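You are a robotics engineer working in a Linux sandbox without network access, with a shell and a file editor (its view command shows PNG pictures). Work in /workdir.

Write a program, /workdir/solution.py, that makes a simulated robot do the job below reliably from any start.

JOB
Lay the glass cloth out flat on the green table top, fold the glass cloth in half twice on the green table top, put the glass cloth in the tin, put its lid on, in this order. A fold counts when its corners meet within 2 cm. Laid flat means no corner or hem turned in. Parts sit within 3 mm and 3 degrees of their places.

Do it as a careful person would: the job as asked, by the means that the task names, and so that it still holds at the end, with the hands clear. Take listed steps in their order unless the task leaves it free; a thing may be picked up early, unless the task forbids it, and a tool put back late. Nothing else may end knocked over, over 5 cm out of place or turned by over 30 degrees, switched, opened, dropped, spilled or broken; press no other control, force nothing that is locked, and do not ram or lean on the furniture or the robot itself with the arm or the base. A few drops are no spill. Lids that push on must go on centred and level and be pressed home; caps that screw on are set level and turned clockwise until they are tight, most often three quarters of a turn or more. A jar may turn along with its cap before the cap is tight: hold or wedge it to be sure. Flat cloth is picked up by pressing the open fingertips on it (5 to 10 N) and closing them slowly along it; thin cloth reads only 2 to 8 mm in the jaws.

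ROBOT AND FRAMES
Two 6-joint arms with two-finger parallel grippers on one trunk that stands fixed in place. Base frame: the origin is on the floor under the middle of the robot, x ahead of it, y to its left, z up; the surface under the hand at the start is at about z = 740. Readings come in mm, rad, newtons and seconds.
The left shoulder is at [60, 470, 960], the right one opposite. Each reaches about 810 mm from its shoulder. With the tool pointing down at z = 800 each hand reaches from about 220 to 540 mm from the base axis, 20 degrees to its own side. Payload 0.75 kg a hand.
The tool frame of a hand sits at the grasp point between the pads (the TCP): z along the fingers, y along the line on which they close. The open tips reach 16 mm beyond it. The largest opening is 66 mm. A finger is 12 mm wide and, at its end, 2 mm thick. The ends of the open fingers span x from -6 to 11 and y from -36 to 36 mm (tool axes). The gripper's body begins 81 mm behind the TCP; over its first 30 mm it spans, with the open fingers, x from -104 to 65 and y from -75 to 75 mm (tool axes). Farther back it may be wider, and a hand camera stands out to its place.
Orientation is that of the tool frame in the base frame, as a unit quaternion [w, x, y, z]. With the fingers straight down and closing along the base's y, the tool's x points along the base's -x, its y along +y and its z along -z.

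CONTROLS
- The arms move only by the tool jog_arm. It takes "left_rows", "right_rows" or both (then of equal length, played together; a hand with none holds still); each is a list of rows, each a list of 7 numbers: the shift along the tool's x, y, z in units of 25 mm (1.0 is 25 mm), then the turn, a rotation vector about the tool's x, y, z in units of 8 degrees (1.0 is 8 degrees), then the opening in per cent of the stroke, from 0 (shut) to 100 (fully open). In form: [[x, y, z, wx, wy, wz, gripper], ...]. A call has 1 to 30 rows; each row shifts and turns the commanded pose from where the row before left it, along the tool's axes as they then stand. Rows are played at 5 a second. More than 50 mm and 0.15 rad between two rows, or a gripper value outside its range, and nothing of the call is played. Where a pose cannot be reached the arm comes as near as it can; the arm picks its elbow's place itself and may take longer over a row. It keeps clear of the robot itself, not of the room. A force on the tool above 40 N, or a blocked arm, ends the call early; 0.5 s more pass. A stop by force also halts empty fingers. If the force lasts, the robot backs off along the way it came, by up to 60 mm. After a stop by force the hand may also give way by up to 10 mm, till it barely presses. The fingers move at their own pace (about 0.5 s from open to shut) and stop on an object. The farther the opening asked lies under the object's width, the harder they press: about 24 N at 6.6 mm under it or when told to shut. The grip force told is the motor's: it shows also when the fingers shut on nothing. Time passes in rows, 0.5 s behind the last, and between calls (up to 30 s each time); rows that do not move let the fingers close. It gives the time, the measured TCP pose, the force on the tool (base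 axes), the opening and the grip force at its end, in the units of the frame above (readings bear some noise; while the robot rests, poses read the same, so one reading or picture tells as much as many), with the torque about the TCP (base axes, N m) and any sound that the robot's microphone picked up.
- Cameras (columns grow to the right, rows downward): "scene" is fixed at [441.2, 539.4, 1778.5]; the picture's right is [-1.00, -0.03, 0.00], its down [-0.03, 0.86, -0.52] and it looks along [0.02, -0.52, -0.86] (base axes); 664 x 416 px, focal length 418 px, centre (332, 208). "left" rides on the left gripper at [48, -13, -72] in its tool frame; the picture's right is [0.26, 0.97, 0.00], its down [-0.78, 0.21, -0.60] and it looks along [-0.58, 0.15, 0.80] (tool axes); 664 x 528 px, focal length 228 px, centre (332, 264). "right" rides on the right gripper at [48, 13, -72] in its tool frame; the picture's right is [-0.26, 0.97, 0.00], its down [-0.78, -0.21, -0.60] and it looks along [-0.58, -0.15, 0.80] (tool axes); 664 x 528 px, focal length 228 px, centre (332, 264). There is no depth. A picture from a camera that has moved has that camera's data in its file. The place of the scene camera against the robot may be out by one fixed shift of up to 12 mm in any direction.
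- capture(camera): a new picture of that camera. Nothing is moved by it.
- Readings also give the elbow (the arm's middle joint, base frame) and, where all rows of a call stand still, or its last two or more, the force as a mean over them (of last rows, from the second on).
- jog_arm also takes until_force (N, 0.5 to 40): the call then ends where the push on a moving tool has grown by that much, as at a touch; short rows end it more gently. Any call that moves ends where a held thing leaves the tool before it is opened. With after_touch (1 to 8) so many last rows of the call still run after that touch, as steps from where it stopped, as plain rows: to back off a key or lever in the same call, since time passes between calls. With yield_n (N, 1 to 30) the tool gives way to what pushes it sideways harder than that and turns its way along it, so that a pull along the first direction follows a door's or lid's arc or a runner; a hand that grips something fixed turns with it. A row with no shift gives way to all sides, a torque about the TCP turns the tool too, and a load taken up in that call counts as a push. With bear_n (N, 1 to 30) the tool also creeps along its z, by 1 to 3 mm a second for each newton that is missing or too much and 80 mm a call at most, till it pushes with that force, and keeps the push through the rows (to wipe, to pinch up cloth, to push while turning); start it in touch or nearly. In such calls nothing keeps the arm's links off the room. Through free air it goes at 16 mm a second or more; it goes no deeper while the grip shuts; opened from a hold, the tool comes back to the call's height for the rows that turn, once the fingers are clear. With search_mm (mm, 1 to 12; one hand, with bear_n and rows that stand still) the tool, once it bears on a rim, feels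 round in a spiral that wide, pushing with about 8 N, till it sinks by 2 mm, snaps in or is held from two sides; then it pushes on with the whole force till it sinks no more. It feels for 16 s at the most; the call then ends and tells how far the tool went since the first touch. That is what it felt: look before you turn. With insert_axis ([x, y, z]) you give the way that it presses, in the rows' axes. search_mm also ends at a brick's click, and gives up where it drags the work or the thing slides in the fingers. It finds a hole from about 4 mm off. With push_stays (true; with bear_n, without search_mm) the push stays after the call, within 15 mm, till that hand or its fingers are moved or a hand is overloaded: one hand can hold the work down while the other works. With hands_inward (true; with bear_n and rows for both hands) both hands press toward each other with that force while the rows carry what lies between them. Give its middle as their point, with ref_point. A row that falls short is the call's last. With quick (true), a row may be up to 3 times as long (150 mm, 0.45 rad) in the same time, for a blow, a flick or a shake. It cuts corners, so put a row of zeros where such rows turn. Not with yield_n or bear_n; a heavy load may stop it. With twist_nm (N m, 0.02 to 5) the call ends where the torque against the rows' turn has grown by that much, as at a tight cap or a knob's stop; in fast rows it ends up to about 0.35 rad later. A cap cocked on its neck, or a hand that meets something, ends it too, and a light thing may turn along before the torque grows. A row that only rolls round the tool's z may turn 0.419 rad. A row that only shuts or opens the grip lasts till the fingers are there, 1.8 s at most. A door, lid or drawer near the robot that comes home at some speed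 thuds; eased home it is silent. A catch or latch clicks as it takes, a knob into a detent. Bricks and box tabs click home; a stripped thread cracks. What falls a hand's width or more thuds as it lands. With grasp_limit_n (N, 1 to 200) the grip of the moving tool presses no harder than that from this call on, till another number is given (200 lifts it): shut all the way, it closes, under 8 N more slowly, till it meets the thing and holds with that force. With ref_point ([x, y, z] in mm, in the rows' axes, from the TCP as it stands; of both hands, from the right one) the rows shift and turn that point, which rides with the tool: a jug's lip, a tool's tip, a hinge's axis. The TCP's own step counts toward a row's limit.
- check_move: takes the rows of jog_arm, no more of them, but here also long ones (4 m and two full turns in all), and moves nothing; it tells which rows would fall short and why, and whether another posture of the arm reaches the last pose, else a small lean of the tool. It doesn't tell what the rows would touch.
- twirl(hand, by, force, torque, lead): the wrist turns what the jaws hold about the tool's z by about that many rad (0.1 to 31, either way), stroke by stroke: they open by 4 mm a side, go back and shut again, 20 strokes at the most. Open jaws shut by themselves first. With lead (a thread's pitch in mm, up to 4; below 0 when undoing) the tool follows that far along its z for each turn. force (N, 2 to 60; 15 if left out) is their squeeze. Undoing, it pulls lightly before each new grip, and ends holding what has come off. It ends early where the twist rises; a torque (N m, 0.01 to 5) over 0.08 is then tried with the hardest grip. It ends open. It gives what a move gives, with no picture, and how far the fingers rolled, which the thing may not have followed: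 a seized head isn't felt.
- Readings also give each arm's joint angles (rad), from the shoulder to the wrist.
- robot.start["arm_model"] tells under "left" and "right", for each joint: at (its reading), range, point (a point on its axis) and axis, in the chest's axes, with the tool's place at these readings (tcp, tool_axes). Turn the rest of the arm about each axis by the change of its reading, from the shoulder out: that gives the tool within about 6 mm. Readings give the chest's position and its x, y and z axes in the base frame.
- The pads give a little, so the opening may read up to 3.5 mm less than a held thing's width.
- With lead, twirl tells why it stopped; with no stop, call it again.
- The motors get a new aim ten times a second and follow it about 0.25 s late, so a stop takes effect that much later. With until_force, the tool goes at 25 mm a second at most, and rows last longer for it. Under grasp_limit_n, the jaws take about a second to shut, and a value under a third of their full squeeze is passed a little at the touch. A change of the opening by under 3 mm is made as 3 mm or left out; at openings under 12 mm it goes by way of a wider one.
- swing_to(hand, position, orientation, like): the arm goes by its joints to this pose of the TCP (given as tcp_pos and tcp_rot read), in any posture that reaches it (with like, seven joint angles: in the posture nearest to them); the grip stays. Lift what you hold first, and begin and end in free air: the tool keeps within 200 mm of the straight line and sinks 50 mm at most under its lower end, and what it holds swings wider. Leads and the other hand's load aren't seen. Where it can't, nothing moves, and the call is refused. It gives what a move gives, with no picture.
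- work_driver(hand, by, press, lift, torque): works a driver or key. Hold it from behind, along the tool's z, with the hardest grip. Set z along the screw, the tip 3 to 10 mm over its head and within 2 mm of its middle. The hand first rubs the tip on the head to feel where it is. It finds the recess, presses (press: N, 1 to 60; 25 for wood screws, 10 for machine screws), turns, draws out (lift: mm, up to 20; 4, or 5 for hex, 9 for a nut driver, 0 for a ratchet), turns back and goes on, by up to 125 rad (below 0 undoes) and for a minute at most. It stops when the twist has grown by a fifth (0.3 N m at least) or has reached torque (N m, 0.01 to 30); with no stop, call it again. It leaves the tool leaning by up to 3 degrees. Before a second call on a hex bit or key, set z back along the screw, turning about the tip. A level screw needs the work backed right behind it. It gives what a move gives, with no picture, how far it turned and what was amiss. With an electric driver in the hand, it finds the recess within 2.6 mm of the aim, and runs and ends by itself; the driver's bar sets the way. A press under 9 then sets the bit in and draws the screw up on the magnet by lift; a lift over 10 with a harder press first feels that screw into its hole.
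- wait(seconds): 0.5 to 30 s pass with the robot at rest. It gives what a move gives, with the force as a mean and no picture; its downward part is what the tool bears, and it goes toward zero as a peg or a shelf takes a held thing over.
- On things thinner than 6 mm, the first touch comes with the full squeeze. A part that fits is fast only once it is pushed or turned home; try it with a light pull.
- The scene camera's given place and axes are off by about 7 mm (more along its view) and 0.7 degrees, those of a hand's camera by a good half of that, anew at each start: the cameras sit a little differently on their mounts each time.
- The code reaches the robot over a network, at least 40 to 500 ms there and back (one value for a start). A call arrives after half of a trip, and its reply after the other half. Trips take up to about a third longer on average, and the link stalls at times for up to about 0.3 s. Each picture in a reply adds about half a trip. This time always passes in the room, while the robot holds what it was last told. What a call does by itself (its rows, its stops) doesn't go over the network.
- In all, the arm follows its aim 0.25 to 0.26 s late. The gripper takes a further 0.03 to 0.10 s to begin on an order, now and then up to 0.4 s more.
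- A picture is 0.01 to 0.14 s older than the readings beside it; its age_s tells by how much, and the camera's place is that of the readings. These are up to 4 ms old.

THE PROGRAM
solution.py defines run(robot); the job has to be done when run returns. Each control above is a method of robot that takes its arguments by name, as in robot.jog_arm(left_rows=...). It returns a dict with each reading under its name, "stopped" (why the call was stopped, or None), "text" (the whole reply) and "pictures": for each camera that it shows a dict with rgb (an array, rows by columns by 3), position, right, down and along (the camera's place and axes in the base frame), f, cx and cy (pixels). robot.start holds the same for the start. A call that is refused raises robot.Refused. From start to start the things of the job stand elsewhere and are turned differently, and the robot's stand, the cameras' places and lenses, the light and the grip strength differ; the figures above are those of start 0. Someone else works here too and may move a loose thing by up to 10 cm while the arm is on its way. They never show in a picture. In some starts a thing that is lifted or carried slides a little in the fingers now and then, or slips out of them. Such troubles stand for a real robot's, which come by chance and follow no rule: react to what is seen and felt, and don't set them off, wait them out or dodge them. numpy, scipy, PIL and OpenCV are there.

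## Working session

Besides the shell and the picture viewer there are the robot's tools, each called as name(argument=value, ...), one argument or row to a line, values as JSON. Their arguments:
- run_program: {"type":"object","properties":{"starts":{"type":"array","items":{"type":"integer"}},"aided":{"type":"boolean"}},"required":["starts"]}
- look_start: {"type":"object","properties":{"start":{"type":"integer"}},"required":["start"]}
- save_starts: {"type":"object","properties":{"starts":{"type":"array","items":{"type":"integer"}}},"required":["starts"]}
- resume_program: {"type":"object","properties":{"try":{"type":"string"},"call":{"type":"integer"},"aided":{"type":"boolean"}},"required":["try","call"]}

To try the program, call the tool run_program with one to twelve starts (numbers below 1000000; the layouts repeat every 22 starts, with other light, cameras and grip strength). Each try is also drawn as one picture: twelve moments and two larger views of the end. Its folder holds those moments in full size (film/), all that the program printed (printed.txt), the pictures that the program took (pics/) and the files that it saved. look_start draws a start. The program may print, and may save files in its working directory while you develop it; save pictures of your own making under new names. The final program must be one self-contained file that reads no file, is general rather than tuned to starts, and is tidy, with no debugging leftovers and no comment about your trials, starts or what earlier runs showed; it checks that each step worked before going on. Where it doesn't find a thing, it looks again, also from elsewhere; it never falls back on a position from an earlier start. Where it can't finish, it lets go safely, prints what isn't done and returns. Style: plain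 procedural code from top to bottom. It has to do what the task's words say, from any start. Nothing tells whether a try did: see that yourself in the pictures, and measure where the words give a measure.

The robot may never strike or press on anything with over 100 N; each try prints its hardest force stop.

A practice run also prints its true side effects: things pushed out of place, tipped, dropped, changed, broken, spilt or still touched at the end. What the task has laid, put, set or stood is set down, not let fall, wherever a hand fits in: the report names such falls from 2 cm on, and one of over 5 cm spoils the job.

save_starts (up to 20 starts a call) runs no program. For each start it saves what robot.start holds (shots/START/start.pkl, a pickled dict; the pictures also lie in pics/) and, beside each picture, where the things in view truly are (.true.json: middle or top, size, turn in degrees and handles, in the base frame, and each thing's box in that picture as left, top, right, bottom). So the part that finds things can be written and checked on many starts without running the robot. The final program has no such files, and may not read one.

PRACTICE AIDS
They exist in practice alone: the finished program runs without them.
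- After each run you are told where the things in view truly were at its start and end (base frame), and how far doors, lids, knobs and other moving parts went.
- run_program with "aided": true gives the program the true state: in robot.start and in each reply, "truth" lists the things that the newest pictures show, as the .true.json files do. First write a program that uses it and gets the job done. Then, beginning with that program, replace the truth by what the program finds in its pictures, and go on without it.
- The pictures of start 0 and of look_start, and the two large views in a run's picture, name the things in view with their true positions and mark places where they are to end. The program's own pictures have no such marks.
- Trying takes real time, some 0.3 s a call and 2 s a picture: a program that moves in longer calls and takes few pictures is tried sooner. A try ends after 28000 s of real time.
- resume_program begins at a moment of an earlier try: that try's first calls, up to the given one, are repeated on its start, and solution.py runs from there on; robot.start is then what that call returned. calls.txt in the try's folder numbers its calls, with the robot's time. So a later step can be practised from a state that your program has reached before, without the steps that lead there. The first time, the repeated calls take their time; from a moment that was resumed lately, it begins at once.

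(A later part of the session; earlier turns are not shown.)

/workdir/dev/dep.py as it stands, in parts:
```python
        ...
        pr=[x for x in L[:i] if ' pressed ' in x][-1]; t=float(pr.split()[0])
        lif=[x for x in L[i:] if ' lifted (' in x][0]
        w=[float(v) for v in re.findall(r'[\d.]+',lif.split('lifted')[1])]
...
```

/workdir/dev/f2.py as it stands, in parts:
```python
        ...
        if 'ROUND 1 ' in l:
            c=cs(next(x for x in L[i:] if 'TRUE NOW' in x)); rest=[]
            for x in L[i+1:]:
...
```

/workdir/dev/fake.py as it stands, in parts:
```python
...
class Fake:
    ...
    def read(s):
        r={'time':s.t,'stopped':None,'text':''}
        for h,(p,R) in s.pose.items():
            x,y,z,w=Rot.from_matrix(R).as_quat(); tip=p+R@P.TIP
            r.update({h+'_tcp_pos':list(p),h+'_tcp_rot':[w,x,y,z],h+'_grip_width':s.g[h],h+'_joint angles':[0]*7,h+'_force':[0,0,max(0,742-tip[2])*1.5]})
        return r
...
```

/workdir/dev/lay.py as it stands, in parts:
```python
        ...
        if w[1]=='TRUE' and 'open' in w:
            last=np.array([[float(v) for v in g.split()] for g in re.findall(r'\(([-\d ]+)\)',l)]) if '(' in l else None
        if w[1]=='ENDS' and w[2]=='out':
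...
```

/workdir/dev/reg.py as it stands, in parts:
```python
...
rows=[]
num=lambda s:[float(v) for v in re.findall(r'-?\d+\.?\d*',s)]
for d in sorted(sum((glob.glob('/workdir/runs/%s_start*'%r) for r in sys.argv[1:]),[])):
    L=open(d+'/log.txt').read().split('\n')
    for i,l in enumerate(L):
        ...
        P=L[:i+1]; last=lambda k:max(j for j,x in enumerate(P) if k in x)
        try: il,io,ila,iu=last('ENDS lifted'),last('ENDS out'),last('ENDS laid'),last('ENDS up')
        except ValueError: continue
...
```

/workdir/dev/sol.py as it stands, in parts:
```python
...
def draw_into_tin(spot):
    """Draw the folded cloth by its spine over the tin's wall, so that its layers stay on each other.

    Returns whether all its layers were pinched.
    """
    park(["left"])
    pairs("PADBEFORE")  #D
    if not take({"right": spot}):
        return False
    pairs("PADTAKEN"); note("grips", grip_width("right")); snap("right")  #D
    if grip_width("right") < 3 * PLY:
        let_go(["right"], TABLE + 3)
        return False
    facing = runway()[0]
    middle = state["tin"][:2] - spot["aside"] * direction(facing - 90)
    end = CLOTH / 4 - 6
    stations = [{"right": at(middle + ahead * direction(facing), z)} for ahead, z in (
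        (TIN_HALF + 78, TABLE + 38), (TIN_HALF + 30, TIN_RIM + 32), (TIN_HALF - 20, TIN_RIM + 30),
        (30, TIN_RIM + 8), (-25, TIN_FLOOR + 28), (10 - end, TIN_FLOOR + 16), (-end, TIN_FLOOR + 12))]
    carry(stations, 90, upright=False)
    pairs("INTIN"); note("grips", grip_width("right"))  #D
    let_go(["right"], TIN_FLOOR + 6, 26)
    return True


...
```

```bash
cd /workdir; cat > dev/pn.py <<'E'
# pn.py pad|strip RUN.. : pinch traces
import sys,re,glob,numpy as np
num=lambda s:[float(v) for v in re.findall(r'-?\d+\.?\d*',s)]
kind=sys.argv[1]
for d in sum((sorted(glob.glob('/workdir/runs/%s_start*'%r),key=lambda p:int(p.split('start')[-1])) for r in sys.argv[2:]),[]):
    L=open(d+'/log.txt').read().split('\n')
    for i,l in enumerate(L):
        if ' closed ' not in l: continue
        r=[x for x in L[:i] if ' ROUND ' in x]
        if not r or r[-1].split()[2]!={'pad':'2','strip':'1'}[kind]: continue
        j0=max(j for j in range(i) if ' ROUND ' in L[j])
        if kind=='pad' and not any('PADBEFORE' in x for x in L[j0:i]): continue
        if kind=='strip':
            t=[x for x in L[i:i+60] if 'ENDS taken' in x]
            if not t or 'left=' not in l or 'right=' not in l: continue
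            h=t[0].split()[3]
        else: h='r'
        H={'l':'left','r':'right'}[h]
        jp=max(j for j in range(i) if ' pressed ' in L[j] and H+'=' in L[j])
        f=num(L[jp].split(H+'=')[1])[:4]; dep=[x for x in L[jp:i] if 'depth '+H in x]
        tr=[num(x.split('. '+h)[1]) for x in L[jp-2:i] if '  . '+h in x]
        tr=[tr[0]]+[t for t in tr[1:] if t[-2]<tr[0][-2]-5]
        k=1 if kind=='pad' else 0
        s=' '.join('[g%2.0f in%+3.0f F%2.0f]'%(t[12],t[k]+t[12]/2-tr[0][k]-tr[0][12]/2,t[11]) for t in tr[1:3])
        lif=num([x for x in L[i:] if ' lifted (' in x][0].split('lifted')[1])[0 if h!='r' or kind=='pad' else 1]
        res=''
        if kind=='strip':
            nx=[x for x in L[i:] if 'ENDS out' in x or 'ENDS back' in x]; res=nx[0].split()[2] if nx else ''
            res+=' '+t[0].split('top')[1].split('low')[0]
            c=[x for x in L[j0-3:j0+3] if 'TRUE NOW' in x]; c=np.array([num(g) for g in re.findall(r'\(([-\d ]+)\)',c[0])]); n=c[np.argsort(c[:,0])[:2]]; n=n[np.argsort(-n[:,2])]
            res+=' top-bot %s'%(n[0]-n[1]).astype(int).tolist()
        print(d.split('/')[-1].replace('_start',':').ljust(7),h,'%3.0f'%float(l.split()[0]),'F%5.1f z%4.1f ro%3.0f d%5s'%(f[3],f[2],tr[0][8],dep[0].split()[-1] if dep else ''),s,'%4.1f>%4.1f'%(tr[-1][12],lif),'L' if any('LOST' in x for x in L[jp:i]) else ' ',res)
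E
python3 dev/pn.py pad 049 050; python3 dev/pn.py strip 049 050
```

```text
049:0   r 320 F 13.5 z 3.6 ro  5 d 23.9 [g26 in-14 F28] [g13 in -2 F 5]  5.7> 3.0 L 
049:0   r 362 F 11.6 z 2.9 ro  5 d 24.5 [g30 in-26 F 2] [g26 in -5 F18]  8.7> 8.4 L 
049:1   r 373 F  8.1 z 3.2 ro  7 d  8.5 [g22 in-11 F 2] [g22 in-11 F 2]  6.7> 4.2 L 
049:2   r 454 F  7.7 z 2.6 ro  5 d 23.9 [g22 in -9 F 3] [g24 in -4 F15] 10.6> 9.9 L 
049:3   r 490 F 13.8 z 2.8 ro  7 d  7.7 [g25 in-21 F 6] [g24 in+10 F 7]  9.0> 8.4 L 
049:4   r 544 F 12.6 z 2.5 ro  5 d 23.7 [g36 in-22 F 1] [g26 in-13 F28]  5.9> 3.1 L 
049:5   r 357 F  7.5 z 2.4 ro  8 d  9.3 [g23 in -5 F16] [g14 in -6 F10]  9.0> 8.3   
049:6   r 335 F  9.0 z 3.3 ro  6 d 21.7 [g23 in -9 F 1] [g23 in -9 F 2]  9.3> 8.4 L 
049:7   r 377 F  8.9 z 4.0 ro  8 d 11.7 [g25 in -4 F18] [g13 in -6 F 2]  8.6> 7.9 L 
049:8   r 336 F 15.7 z 2.8 ro  5 d 23.4 [g31 in-21 F11] [g25 in -4 F13]  9.9> 3.6 L 
049:9   r 390 F  6.6 z 3.4 ro  7 d 10.0 [g25 in -6 F18] [g14 in -1 F 2] 10.1> 9.8 L 
049:10  r 377 F  8.0 z 2.8 ro  5 d 24.3 [g24 in-22 F 4] [g26 in -6 F21]  3.3> 3.3 L 
049:10  r 413 F 12.9 z 2.2 ro  4 d 25.5 [g23 in-20 F 2] [g24 in -7 F15]  6.3> 5.5 L 
050:29  r 415 F  5.0 z 4.0 ro  8 d  8.8 [g22 in +3 F 5] [g13 in +0 F 2]  6.5> 3.5   
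050:35  r 400 F 14.9 z 3.0 ro  7 d  8.3 [g24 in-21 F 5] [g23 in +5 F 6]  2.0> 2.0 L 
050:35  r 437 F 13.6 z 3.4 ro  7 d  9.1 [g27 in-18 F 4] [g24 in +6 F 1]  2.3> 2.3 L 
050:35  r 479 F 15.4 z 3.1 ro  7 d  7.9 [g37 in -8 F 2] [g25 in -7 F12]  4.2> 2.6 L 
050:35  r 521 F 15.4 z 3.2 ro  7 d  7.6 [g24 in-21 F 3] [g24 in +8 F 2]  6.1> 4.8 L 
050:36  r 512 F  7.6 z 2.2 ro  7 d  9.5 [g25 in-11 F12] [g14 in +1 F 3]  5.5> 1.8   
050:36  r 547 F 12.0 z 1.3 ro  7 d  9.2 [g26 in-13 F25] [g16 in-16 F17]  2.1> 1.8   
050:39  r 332 F 11.0 z 2.5 ro  7 d  8.0 [g27 in-14 F25] [g15 in-14 F18]  6.3> 2.7   
050:39  r 363 F  9.9 z 2.5 ro  7 d 10.4 [g26 in-13 F23] [g14 in-10 F14]  3.0> 3.0   
050:39  r 391 F 10.3 z 2.8 ro  7 d  9.2 [g26 in-12 F23] [g13 in -5 F 4]  2.7> 2.7 L 
050:39  r 424 F 14.2 z 2.6 ro  7 d 10.5 [g26 in-13 F28] [g14 in -2 F 2]  6.3> 2.5 L 
049:0   l 243 F  5.4 z 3.1 ro -3 d  7.6 [g23 in -0 F 9] [g13 in -2 F 8]  6.1> 2.7   out  (-4 10 11) (-4 2 18)  top-bot [4, -5, 13]
049:1   l 287 F 11.3 z 1.6 ro -3 d  9.1 [g24 in +0 F12] [g14 in -1 F10]  4.2> 2.9   out  (-4 11 -1) (-5 6 13)  top-bot [2, -3, 3]
049:2   l 351 F  6.3 z 0.4 ro -3 d  6.5 [g24 in +2 F 9] [g13 in +0 F 8]  6.3> 6.2   out  (-7 8 0) (-7 -2 17)  top-bot [9, -8, 16]
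049:3   l 272 F  9.7 z 1.6 ro -2 d  5.4 [g24 in +0 F14] [g14 in -1 F11]  6.4> 2.0   back  (-1 0 20) (1 -4 -2)  top-bot [-3, -3, 5]
049:3   l 319 F  7.8 z 1.4 ro -2 d  6.0 [g24 in +1 F14] [g15 in +0 F 3]  1.7> 1.7 L back  (-1 -1 20) (-3 -7 -5)  top-bot [0, 8, 9]
049:3   l 364 F  7.6 z 1.4 ro -2 d  5.1 [g24 in +1 F14] [g14 in -2 F 3]  2.0> 2.0 L back  (-11 11 -3) (0 -1 21)  top-bot [-2, 2, 10]
049:3   l 415 F  7.1 z 1.3 ro -2 d  8.6 [g24 in +1 F14] [g14 in +0 F 2]  2.6> 2.6 L out  (0 10 11) (1 4 31)  top-bot [-6, 0, 11]
049:4   l 426 F  7.3 z 4.4 ro -3 d  8.9 [g22 in -1 F10] [g13 in -2 F 8]  2.8> 2.4   out  (-2 13 6) (-2 2 12)  top-bot [-2, 2, 4]
049:5   r 286 F 12.3 z 1.6 ro  3 d  9.2 [g24 in +4 F11] [g13 in +2 F11]  2.3> 2.3   out  (1 14 14) (3 7 24)  top-bot [0, -2, 6]
049:6   l 255 F 11.2 z-0.5 ro -3 d  5.6 [g25 in +2 F13] [g13 in -0 F10]  2.5> 2.2   out  (4 3 15) (3 -2 5)  top-bot [-3, 1, 9]
049:7   r 275 F 11.6 z 3.0 ro  3 d  9.8 [g25 in +4 F11] [g12 in +1 F10]  5.3> 3.0   out  (-3 8 7) (-2 7 5)  top-bot [5, -5, 3]
049:8   r 266 F 10.5 z 1.5 ro  2 d  7.3 [g24 in +4 F13] [g14 in +2 F11]  2.3> 2.3   out  (3 17 12) (4 16 13)  top-bot [-5, -1, 0]
049:9   l 289 F 12.7 z 3.2 ro -3 d  5.5 [g24 in +0 F14] [g14 in -2 F11]  6.7> 2.4   out  (-2 9 10) (0 11 11)  top-bot [7, -1, 5]
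049:10  l 283 F 11.1 z 0.7 ro -3 d  8.0 [g23 in -1 F12] [g13 in -3 F11]  2.6> 2.2   out  (6 14 12) (6 1 29)  top-bot [1, -2, 7]
050:29  r 334 F  6.8 z 2.9 ro  3 d  6.3 [g17 in +2 F10] [g13 in +1 F 9]  4.0> 2.9   out  (-11 0 -8) (-2 13 11)  top-bot [-1, 1, 5]
050:30  r 283 F  9.7 z 1.7 ro  3 d  4.5 [g19 in +1 F 2] [g19 in +2 F 9]  5.3> 1.5 L back  (-10 6 -6) (3 9 12)  top-bot [1, 3, 5]
050:30  r 340 F  8.8 z 1.2 ro  2 d  5.1 [g19 in +3 F12] [g14 in +3 F14]  1.5> 1.5   back  (-6 6 -2) (4 8 11)  top-bot [0, -3, 5]
050:30  r 389 F  8.1 z 0.9 ro  3 d  6.4 [g18 in +2 F13] [g14 in +3 F10]  1.5> 1.5   back  (-9 3 -3) (5 9 12)  top-bot [-1, -3, 6]
050:30  r 443 F 11.3 z 1.1 ro  3 d  5.3 [g17 in +1 F14] [g12 in +1 F12]  2.0> 2.0   back  (-14 8 -3) (4 8 8)  top-bot [1, -5, 6]
050:33  l 504 F 11.8 z 1.4 ro -3 d  6.5 [g18 in +0 F13] [g16 in -0 F14]  6.2> 1.9   back  (-15 5 -7) (1 16 13)  top-bot [-7, 3, 10]
050:33  l 564 F  6.7 z 1.2 ro -3 d  3.2 [g19 in +1 F10] [g12 in +0 F 7]  6.5> 1.7   back  (-6 2 -4) (2 12 11)  top-bot [-8, 6, 1]
050:34  l 209 F  9.2 z 2.5 ro -3 d  7.3 [g17 in -1 F 3] [g17 in +1 F14]  1.8> 1.6 L back  (-19 16 -8) (-5 13 17)  top-bot [4, 0, 5]
050:34  l 260 F  6.9 z 1.6 ro -2 d  6.4 [g17 in -1 F10] [g14 in +1 F10]  5.7> 1.6   back  (-17 2 -4) (-3 3 10)  top-bot [-1, 4, 3]
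050:34  l 326 F  6.8 z 2.4 ro -3 d  6.9 [g19 in -0 F15] [g14 in -0 F13]  5.5> 1.9   back  (-3 6 14) (-3 2 -2)  top-bot [1, 5, 4]
050:34  l 372 F  7.2 z 1.2 ro -2 d  6.4 [g19 in -0 F11] [g13 in -1 F10]  1.9> 1.9   back  (-16 18 -4) (-2 4 13)  top-bot [-2, -1, 4]
050:35  l 297 F 14.3 z 4.8 ro -3 d  6.8 [g19 in +1 F 4] [g19 in +2 F 5]  7.0> 2.5 L out  (-1 21 12) (0 20 14)  top-bot [6, -3, 12]
050:36  l 343 F 11.4 z 4.5 ro -3 d  8.8 [g17 in -3 F14] [g14 in -2 F11]  3.1> 2.1   back  (-10 17 2) (-4 33 13)  top-bot [4, 0, 2]
050:36  l 418 F  8.3 z 4.1 ro -3 d 2.99 [g17 in -1 F12] [g14 in -1 F11]  2.3> 2.3   out  (3 8 8) (2 3 3)  top-bot [3, 2, 1]
050:37  l 295 F 12.5 z 3.0 ro -4 d  4.0 [g17 in -1 F10] [g14 in +1 F 9]  6.7> 2.0   back  (-20 1 -3) (-1 0 -7)  top-bot [-4, 3, 2]
050:37  l 371 F  9.3 z 2.1 ro -3 d  7.2 [g18 in -2 F12] [g12 in -2 F11]  6.1> 2.3   out  (-2 1 7) (3 17 14)  top-bot [-2, 9, 1]
050:38  l 459 F 12.8 z 1.5 ro -4 d  4.9 [g18 in +0 F16] [g15 in +1 F16]  1.9> 1.6   back  (-8 15 0) (-3 18 12)  top-bot [-5, 1, 9]
050:38  l 507 F 14.0 z 1.8 ro -4 d  7.0 [g19 in +1 F13] [g13 in +1 F13]  6.2> 1.9   back  (-9 15 -1) (-4 17 13)  top-bot [-6, 1, 1]
050:38  l 557 F -0.2 z13.9 ro -3 d  5.4 [g19 in +3 F 2] [g14 in +2 F 2]  0.0> 0.0   out  (-10 28 8) (-6 26 8)  top-bot [-13, -2, 2]
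050:39  l 228 F 10.0 z 2.7 ro -4 d  5.9 [g18 in -3 F12] [g14 in -2 F 1]  3.0> 3.0 L out  (0 15 12) (1 9 19)  top-bot [7, 0, 3]
050:40  l 544 F  9.4 z 2.2 ro -3 d  5.9 [g19 in -3 F11] [g14 in -3 F 9]  1.9> 1.9   back  (-4 5 12) (-5 -10 7)  top-bot [2, 5, 7]
050:41  l 275 F 11.0 z 2.0 ro -3 d  8.8 [g18 in -2 F12] [g14 in -1 F12]  4.6> 2.6 L out  (-7 10 25) (-8 21 8)  top-bot [-7, 2, 0]
```

```bash
cd /workdir; wc -l dev/parts/*; cat dev/parts/p1*
```

```text
   413 dev/parts/p1.py
   247 dev/parts/p2.py
   133 dev/parts/p3.py
   168 dev/parts/p4.py
   634 dev/parts/p5.py
   264 dev/parts/p6.py
   226 dev/parts/p7.py
    98 dev/parts/p9.py
  2183 total
"""Lay the glass cloth flat, fold it twice, put it in the tin and put the lid on.

Lengths are in mm and angles in degrees; places are in the base frame. The pose
of a hand is the point between its fingertips together with the tool's axes.
"""
from itertools import product

import cv2
import numpy as np
from scipy.ndimage import gaussian_filter1d, map_coordinates
from scipy.optimize import least_squares
from scipy.spatial.transform import Rotation

HANDS = ("left", "right")
SIDE = {"left": 1.0, "right": -1.0}
OTHER = {"left": "right", "right": "left"}
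UP = np.array([0.0, 0.0, 1.0])

# The arms and their grippers.
UPPER_ARM, FOREARM, WRIST_TO_TCP = 305.9, 300.0, 200.0
STROKE = 66.0
TIP = np.array([4.0, 0.0, 16.0])
GRIPPER_HULL = np.array([[x, s * y, z] for s in (1, -1) for x, y, z in (
    (56, 27, -64), (68, 27, -80), (44, 51, -80), (20, 75, -81), (-20, 75, -81), (-62, 50, -81),
    (-104, 25, -81), (-132, 25, -105), (37, 40, -55), (18, 54, -40), (-18, 54, -40))], float)
FINGER_HULL = np.array([[4, y, z] for y in (-16, 16) for z in (16, -24)], float)
GRIPPER_BALLS = np.array([
    (0, 0, -5, 20), (0, 22, -50, 20), (0, -22, -50, 20), (58, 0, -76, 32), (-50, 0, -118, 20),
    (-102, 0, -116, 33), (0, 0, -130, 38), (0, 0, -165, 40), (0, 0, -200, 45),
    *((0, y, -95, 22) for y in (-60, -30, 0, 30, 60))], float)
BALL_RADII = np.r_[GRIPPER_BALLS[:, 3], np.full(5, 48.0)]
STAND_FRONT, STAND_TOP = 184.0, 865.0

# The things of the job.
TABLE = 740.0
CLOTH, STRIPE, STRIPE_PITCH, PLY = 346.0, 8.0, 43.7, 1.1
TIN_HALF, TIN_FLOOR, TIN_RIM = 112.7, 744.0, 790.0
LID_HALF, LID_PLATE, KNOB_TOP, KNOB_WIDTH = 114.0, 751.0, 774.0, 24.0

state = {}


class Unfinished(Exception):
    """A step of the job cannot be done."""


# ---------------------------------------------------------------- geometry

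def unit(v):
    return np.asarray(v, float) / (np.linalg.norm(v, axis=-1, keepdims=True) + 1e-9)


def dot(a, b):
    return (a * b).sum(axis=-1)


def distance(a, b):
    return np.linalg.norm(np.subtract(a, b), axis=-1)


def at(xy, z):
    return np.array([xy[0], xy[1], z], float)


def direction(angle):
    return np.array([np.cos(np.radians(angle)), np.sin(np.radians(angle))])


def bearing(v):
    return np.degrees(np.arctan2(v[1], v[0]))


def wrapped(angle, period=360.0):
    return (angle + period / 2) % period - period / 2


def about_z(angle):
    return Rotation.from_euler("z", angle, degrees=True).as_matrix()


def tool_axes(heading, tilt=0.0, roll=0.0):
    """Fingers down, leaning by tilt toward heading and closing across it; roll leans them sideways."""
    angles = np.stack(np.broadcast_arrays(heading, roll, np.negative(tilt)), axis=-1)
    return Rotation.from_euler("ZXY", angles, degrees=True).as_matrix() @ np.diag([-1.0, 1.0, -1.0])


def heading_of(axes):
    return bearing(axes[:, 1]) - 90


def angle_between(axes, other):
    return np.degrees(np.arccos(np.clip(((axes * other).sum(axis=(-1, -2)) - 1) / 2, -1, 1)))


# ---------------------------------------------------------------- arm model

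def azimuth(hand, place):
    return bearing(np.asarray(place)[:2] - state["shoulder"][hand][:2])


def joint_lines(hand, tcp, axes):
    """Axis and a point on it for each of the six joints, from the shoulder out."""
    shoulder, fingers = state["shoulder"][hand], axes[..., 2]
    wrist = tcp - WRIST_TO_TCP * fingers
    arm = wrist - shoulder
    out, span = unit(arm * [1, 1, 0]), np.linalg.norm(arm, axis=-1)
    cosine = (span ** 2 + UPPER_ARM ** 2 - FOREARM ** 2) / (2 * span * UPPER_ARM)
    rise = (np.arctan2(arm[..., 2], dot(arm, out)) + np.arccos(np.minimum(cosine, 1.0)))[..., None]
    elbow = shoulder + UPPER_ARM * (np.cos(rise) * out + np.sin(rise) * UP)
    forearm, across = unit(wrist - elbow), np.cross(UP, out)
    return [(UP, shoulder), (across, shoulder), (across, elbow), (forearm, wrist),
            (unit(np.cross(forearm, fingers)), wrist), (fingers, wrist)]


def wrist_roll(hand, tip, axes):
    bend = joint_lines(hand, tip - axes @ TIP, axes)[4][0]
    return np.degrees(np.arctan2(dot(bend, axes[..., 0]), dot(bend, axes[..., 1])))


def within_reach(hand, tip, axes, margin=0.0):
    lines = joint_lines(hand, tip - axes @ TIP, axes)
    (_, shoulder), (across, _), (_, elbow), (forearm, wrist), (bend, _), (fingers, _) = lines
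    return ((distance(wrist, shoulder) < 586 - margin) & (elbow[..., 2] > shoulder[2] + 60)
            & (dot(forearm, fingers) > -0.5) & (dot(forearm, fingers) < 0.975)
            & (dot(bend, across) > 0.25) & (np.abs(wrist_roll(hand, tip, axes)) < 150))


def misalignment(lines, offsets):
    """Rigid motion of the tool that results from offsets of the joint readings."""
    turn, shift = np.eye(3), np.zeros(3)
    for (axis, point), offset in list(zip(lines, offsets))[::-1]:
        step = cv2.Rodrigues(np.radians(offset) * axis)[0]
        turn, shift = step @ turn, step @ (shift - point) + point
    return turn, shift


def read_pose(hand):
    w, x, y, z = state["readings"][hand + "_tcp_rot"]
    return (np.array(state["readings"][hand + "_tcp_pos"], float),
            Rotation.from_quat([x, y, z, w]).as_matrix())


def corrected(hand, tcp, axes):
    turn, shift = misalignment(joint_lines(hand, tcp, axes), state["offsets"][hand])
    return turn @ (tcp + axes @ TIP) + shift, turn @ axes


def pose_of(hand):
    """Where the fingertips truly are."""
    return corrected(hand, *read_pose(hand))


def aim_of(hand):
    """Where the fingertips were last sent."""
    return corrected(hand, *state["aim"][hand])


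def as_read(hand, tip, axes):
    """The readings at which the fingertips truly have this pose."""
    tcp, read = tip - axes @ TIP, axes
    for _ in range(4):
        turn, shift = misalignment(joint_lines(hand, tcp, read), state["offsets"][hand])
        tcp, read = turn.T @ (tip - axes @ TIP - shift), turn.T @ axes
    return tcp, read


def turn_between(hand, start, end):
    """The turn from one pose to another (in tool axes) that does not pass the wrist's stop."""
    turn = Rotation.from_matrix(start[1].T @ end[1]).as_rotvec()
    (base, roll), (last_base, last_roll) = (
        (azimuth(hand, tip), wrapped(heading_of(axes) - azimuth(hand, tip)))
        for tip, axes in (start[:2], end[:2]))
    swing = wrapped(last_base - base) + last_roll - roll
    if abs(swing) > 100 and swing * (start[1] @ turn)[2] < 0:
        turn -= 2 * np.pi * unit(turn)
    return turn


def on_gripper(tip, axes, points):
    """Where points given in the tool's frame are."""
    return tip + (points - TIP) @ np.swapaxes(axes, -1, -2)


def clear_of_things(tip, axes):
    """Whether the gripper stays off the table, the stand and the tin's walls."""
    body, fingers = on_gripper(tip, axes, GRIPPER_HULL), on_gripper(tip, axes, FINGER_HULL)
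    blocked = (body[..., 2] < TABLE + 20) | (body[..., 0] < STAND_FRONT) & (body[..., 2] < STAND_TOP)
    blocked = blocked.any(axis=-1)
    for points, inside in ((body, 0), (fingers, TIN_HALF - 12)) if "tin" in state else ():
        off_centre = square_distance(points[..., :2], state["tin"])
        blocked |= ((off_centre > inside) & (off_centre < TIN_HALF + 12)
                    & (points[..., 2] < TIN_RIM + 10)).any(axis=-1)
    return ~blocked


def square_distance(points, place):
    """Half the side of the square about place (x, y, yaw) on which each point lies."""
    return np.abs((points - place[:2]) @ about_z(place[2])[:2, :2]).max(axis=-1)


def floor_at(place):
    """The height of what cloth at this place lies on."""
    return TIN_FLOOR if square_distance(np.asarray(place)[:2], state["tin"]) < TIN_HALF else TABLE


def least_tilt(hand, tip, heading, low=0, high=45, margin=0.0):
    """The most upright tilt with which the hand gets there, or None."""
    for tilt in range(low, high + 1, 3):
        axes = tool_axes(heading, tilt)
        if within_reach(hand, tip, axes, margin):
            return tilt if clear_of_things(tip, axes) else None
    return None


def arm_balls(hand, tip, axes):
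    """The centres of balls with BALL_RADII that cover the gripper and the forearm."""
    (_, elbow), (_, wrist) = joint_lines(hand, tip - axes @ TIP, axes)[2:4]
    return np.concatenate([on_gripper(tip, axes, GRIPPER_BALLS[:, :3]),
                           np.linspace(wrist, elbow, 6, axis=-2)[..., 1:, :]], axis=-2)


def gap_between(one, other):
    """The free space between two arms given as balls; one may be a stack of them."""
    return (distance(one[..., None, :], other) - BALL_RADII[:, None] - BALL_RADII).min(axis=(-1, -2))


def postures(hand, tip, candidates, costs, margin=0.0):
    """Those of the candidate axes with which a hand can be at tip and their costs, cheapest first."""
    usable = within_reach(hand, tip, candidates, margin) & clear_of_things(tip, candidates)
    order = np.flatnonzero(usable & np.isfinite(costs))
    order = order[np.argsort(costs[order])][:500]
    return candidates[order], costs[order]


def keep_apart(tips, ways):
    """The cheapest postures in which the hands don't touch, as (axes by hand, cost), or None."""
    if not all(len(costs) for _, costs in ways.values()):
        return None
    if len(ways) == 1:
        (hand, (candidates, costs)), = ways.items()
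        return {hand: candidates[0]}, costs[0]
    (left, left_costs), (right, right_costs) = ways["left"], ways["right"]
    left_balls = arm_balls("left", tips["left"], left)
    best, least = None, np.inf
    for axes, cost, balls in zip(right, right_costs, arm_balls("right", tips["right"], right)):
        count = np.searchsorted(left_costs, least - cost)
        if count == 0:
            break
        gaps = gap_between(left_balls[:count], balls)
        totals = np.where(gaps > 20, cost + left_costs[:count] + 1.5 * np.maximum(40 - gaps, 0), np.inf)
        if totals.min() < least:
            best, least = {"left": left[np.argmin(totals)], "right": axes}, totals.min()
    return best and (best, least)


# ---------------------------------------------------------------- moving

def grip_width(hand):
    return state["readings"][hand + "_grip_width"]


def follow(paths, speed=240.0, rest=0, **options):
    """Take hands through their waypoints (tip, axes, opening); None keeps a value.

    The hands' paths have equally many waypoints and are played together.
    Returns False if the motion was stopped early.
    """
    rows = {hand: [] for hand in paths}
    for waypoints in zip(*paths.values()):
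        legs, count = {}, 1
        for hand, (tip, axes, opening) in zip(paths, waypoints):
            last_tip, last_axes = aim_of(hand)
            start = state["aim"][hand]
            goal = start if tip is None and axes is None else as_read(
                hand, last_tip if tip is None else np.asarray(tip, float), last_axes if axes is None else axes)
            shift = goal[0] - start[0]
            turn = turn_between(hand, start, goal)
            count = max(count, int(np.linalg.norm(shift) / (speed / 5)) + 1,
                        int(np.degrees(np.linalg.norm(turn)) / 8.4) + 1)
            legs[hand] = (start[1], shift, turn)
            state["aim"][hand] = goal
            if opening is not None:
                state["opening"][hand] = min(100.0, 100.0 * opening / STROKE)
        for hand, (axes, shift, turn) in legs.items():
            for _ in range(count):
                row = [*(axes.T @ shift / count / 25), *(np.degrees(turn) / count / 8)]
                rows[hand].append([round(float(v), 5) for v in row + [state["opening"][hand]]])
                axes = axes @ cv2.Rodrigues(turn / count)[0]
    for hand in rows:
        rows[hand] += [[0.0] * 6 + [float(state["opening"][hand])]] * rest
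    arrived = True
    for first in range(0, len(next(iter(rows.values()))), 30):
        batch = {hand + "_rows": rows[hand][first:first + 30] for hand in rows}
        reply = state["readings"] = state["robot"].jog_arm(**batch, **options)
        arrived = not reply["stopped"] and "out of reach" not in reply["text"]
        if not arrived:
            break
    if not arrived or any(distance(read_pose(hand)[0], state["aim"][hand][0]) > 45 for hand in paths):
        note("LOST", reply["stopped"], [(h, read_pose(h)[0], state["aim"][h][0]) for h in paths], [l for l in reply["text"].split("\n") if not l.startswith(("left_", "right_", "chest", "time", "truth"))][:3])  #D
        lose_aim(paths)
        arrived = False
    trace(paths)  #D
    return arrived


def lose_aim(hands):
    """After a motion that ended early, all that is known of the hands' aims is where they are."""
    for hand in hands:
        state["aim"][hand] = read_pose(hand)
        state["adrift"].add(hand)


def regain_aim(hand):
    """Send a hand in free air to its aim outright, so that later steps start from a known pose."""
    tcp, axes = state["aim"][hand]
    try:
        state["readings"] = state["robot"].swing_to(
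            hand=hand, position=tcp.tolist(), like=[*state["readings"][hand + "_joint angles"][:-1], 0.0],
            orientation=np.roll(Rotation.from_matrix(axes).as_quat(), 1).tolist())
        state["adrift"].discard(hand)
    except state["robot"].Refused as refusal:
        note("REFUSED", refusal)  #D
        lose_aim([hand])


def move(goals, speed=240.0, rest=0, **options):
    return follow({hand: [goal] for hand, goal in goals.items()}, speed, rest, **options)


def set_grip(hands, opening):
    """Open or shut the fingers; if a stop halts them on the way, they are told again."""
    return any(move({hand: (None, None, opening) for hand in hands}, rest=1) for _ in range(3))


def come_down(hand, tip, axes, tolerance):
    """Lower a hand onto a pose in free air, which friction and weight hold it off.

    Each descent comes the same way and allows for what the last one missed by.
    """
    aim, aside = tip + 5 * UP, at(8 * direction(azimuth(hand, tip) + 90), 0)
    for _ in range(5):
        follow({hand: [(aim + aside + 30 * UP, axes, None), (aim + 14 * UP, None, None), (aim, None, None)]},
               speed=80, rest=2)
        miss = tip - pose_of(hand)[0]
        note("came down", miss)  #D
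        if np.linalg.norm(miss * [1, 1, 0.5]) < tolerance:
            return
        aim = aim + np.clip(miss, -12, 12)


def parking(hand):
    """A pose back over the stand, out of the scene camera's view of the table."""
    return np.array([150.0, SIDE[hand] * 200, 930.0]), tool_axes(-SIDE[hand] * 70), STROKE


def drawn_in(hand, tip, axes):
    """The tip, or if the arm can't stretch so far, a point that much nearer the shoulder."""
    inward = at(unit(state["shoulder"][hand][:2] - tip[:2]), 0)
    return next((tip + step * inward for step in range(0, 90, 10)
                 if within_reach(hand, tip + step * inward, axes)), tip)


def route(hand, start, goal, height):
    """Waypoints from one pose to another by way of that height."""
    far = distance(goal[0][:2], start[0][:2]) > 60
    rise, over = (drawn_in(hand, at(tip, max(tip[2], height)), axes) if far else tip
                  for tip, axes in (start[:2], goal[:2]))
    return [(rise, start[1], None), (over, *goal[1:]), goal]


def crowding(stages, height):
    """How badly the arms get in each other's way if they go to these goals in turn."""
    poses, total = {hand: aim_of(hand) for hand in HANDS}, 0.0
    for goals in stages:
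        paths = {hand: route(hand, poses[hand], goals[hand], height) for hand in goals}
        for leg in range(3):
            ends = dict(poses, **{hand: paths[hand][leg][:2] for hand in goals})
            for share in np.linspace(0.125, 1, 8):
                balls = []
                for hand in HANDS:
                    (tip, axes), end = poses[hand], ends[hand][0]
                    turn = cv2.Rodrigues(share * turn_between(hand, poses[hand], ends[hand]))[0]
                    balls.append(arm_balls(hand, tip + share * (end - tip), axes @ turn))
                total += max(14 - gap_between(*balls), 0)
            poses = ends
    return total


def travel(goals, height=880.0):
    """Go to poses (tip, axes, opening), one hand after the other if they would meet."""
    choices = [[goals]]
    for hand in goals:
        other = OTHER[hand]
        in_turn = [{hand: goals[hand]}] + ([{other: goals[other]}] if other in goals else [])
        choices += [in_turn, [{other: parking(other)}] + in_turn]
    if crowding(choices[0], height) > 0:
        choices.sort(key=lambda stages: crowding(stages, height) + 3 * len(stages))
        note("crowded", [(len(s), crowding(s, height)) for s in choices])  #D
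    for stage in choices[0]:
        if not any(follow({hand: route(hand, aim_of(hand), goal, height + extra)
                           for hand, goal in stage.items()}) for extra in (0, 30)):
            for hand in stage:
                if aim_of(hand)[0][2] > TABLE + 130 and state["opening"][hand] > 0:
                    state["aim"][hand] = as_read(hand, *parking(hand)[:2])
                    regain_aim(hand)
            return False
        for hand in state["adrift"] & set(stage):
            regain_aim(hand)
    return True


def park(hands):
    return travel({hand: parking(hand) for hand in hands}, height=920.0)
```

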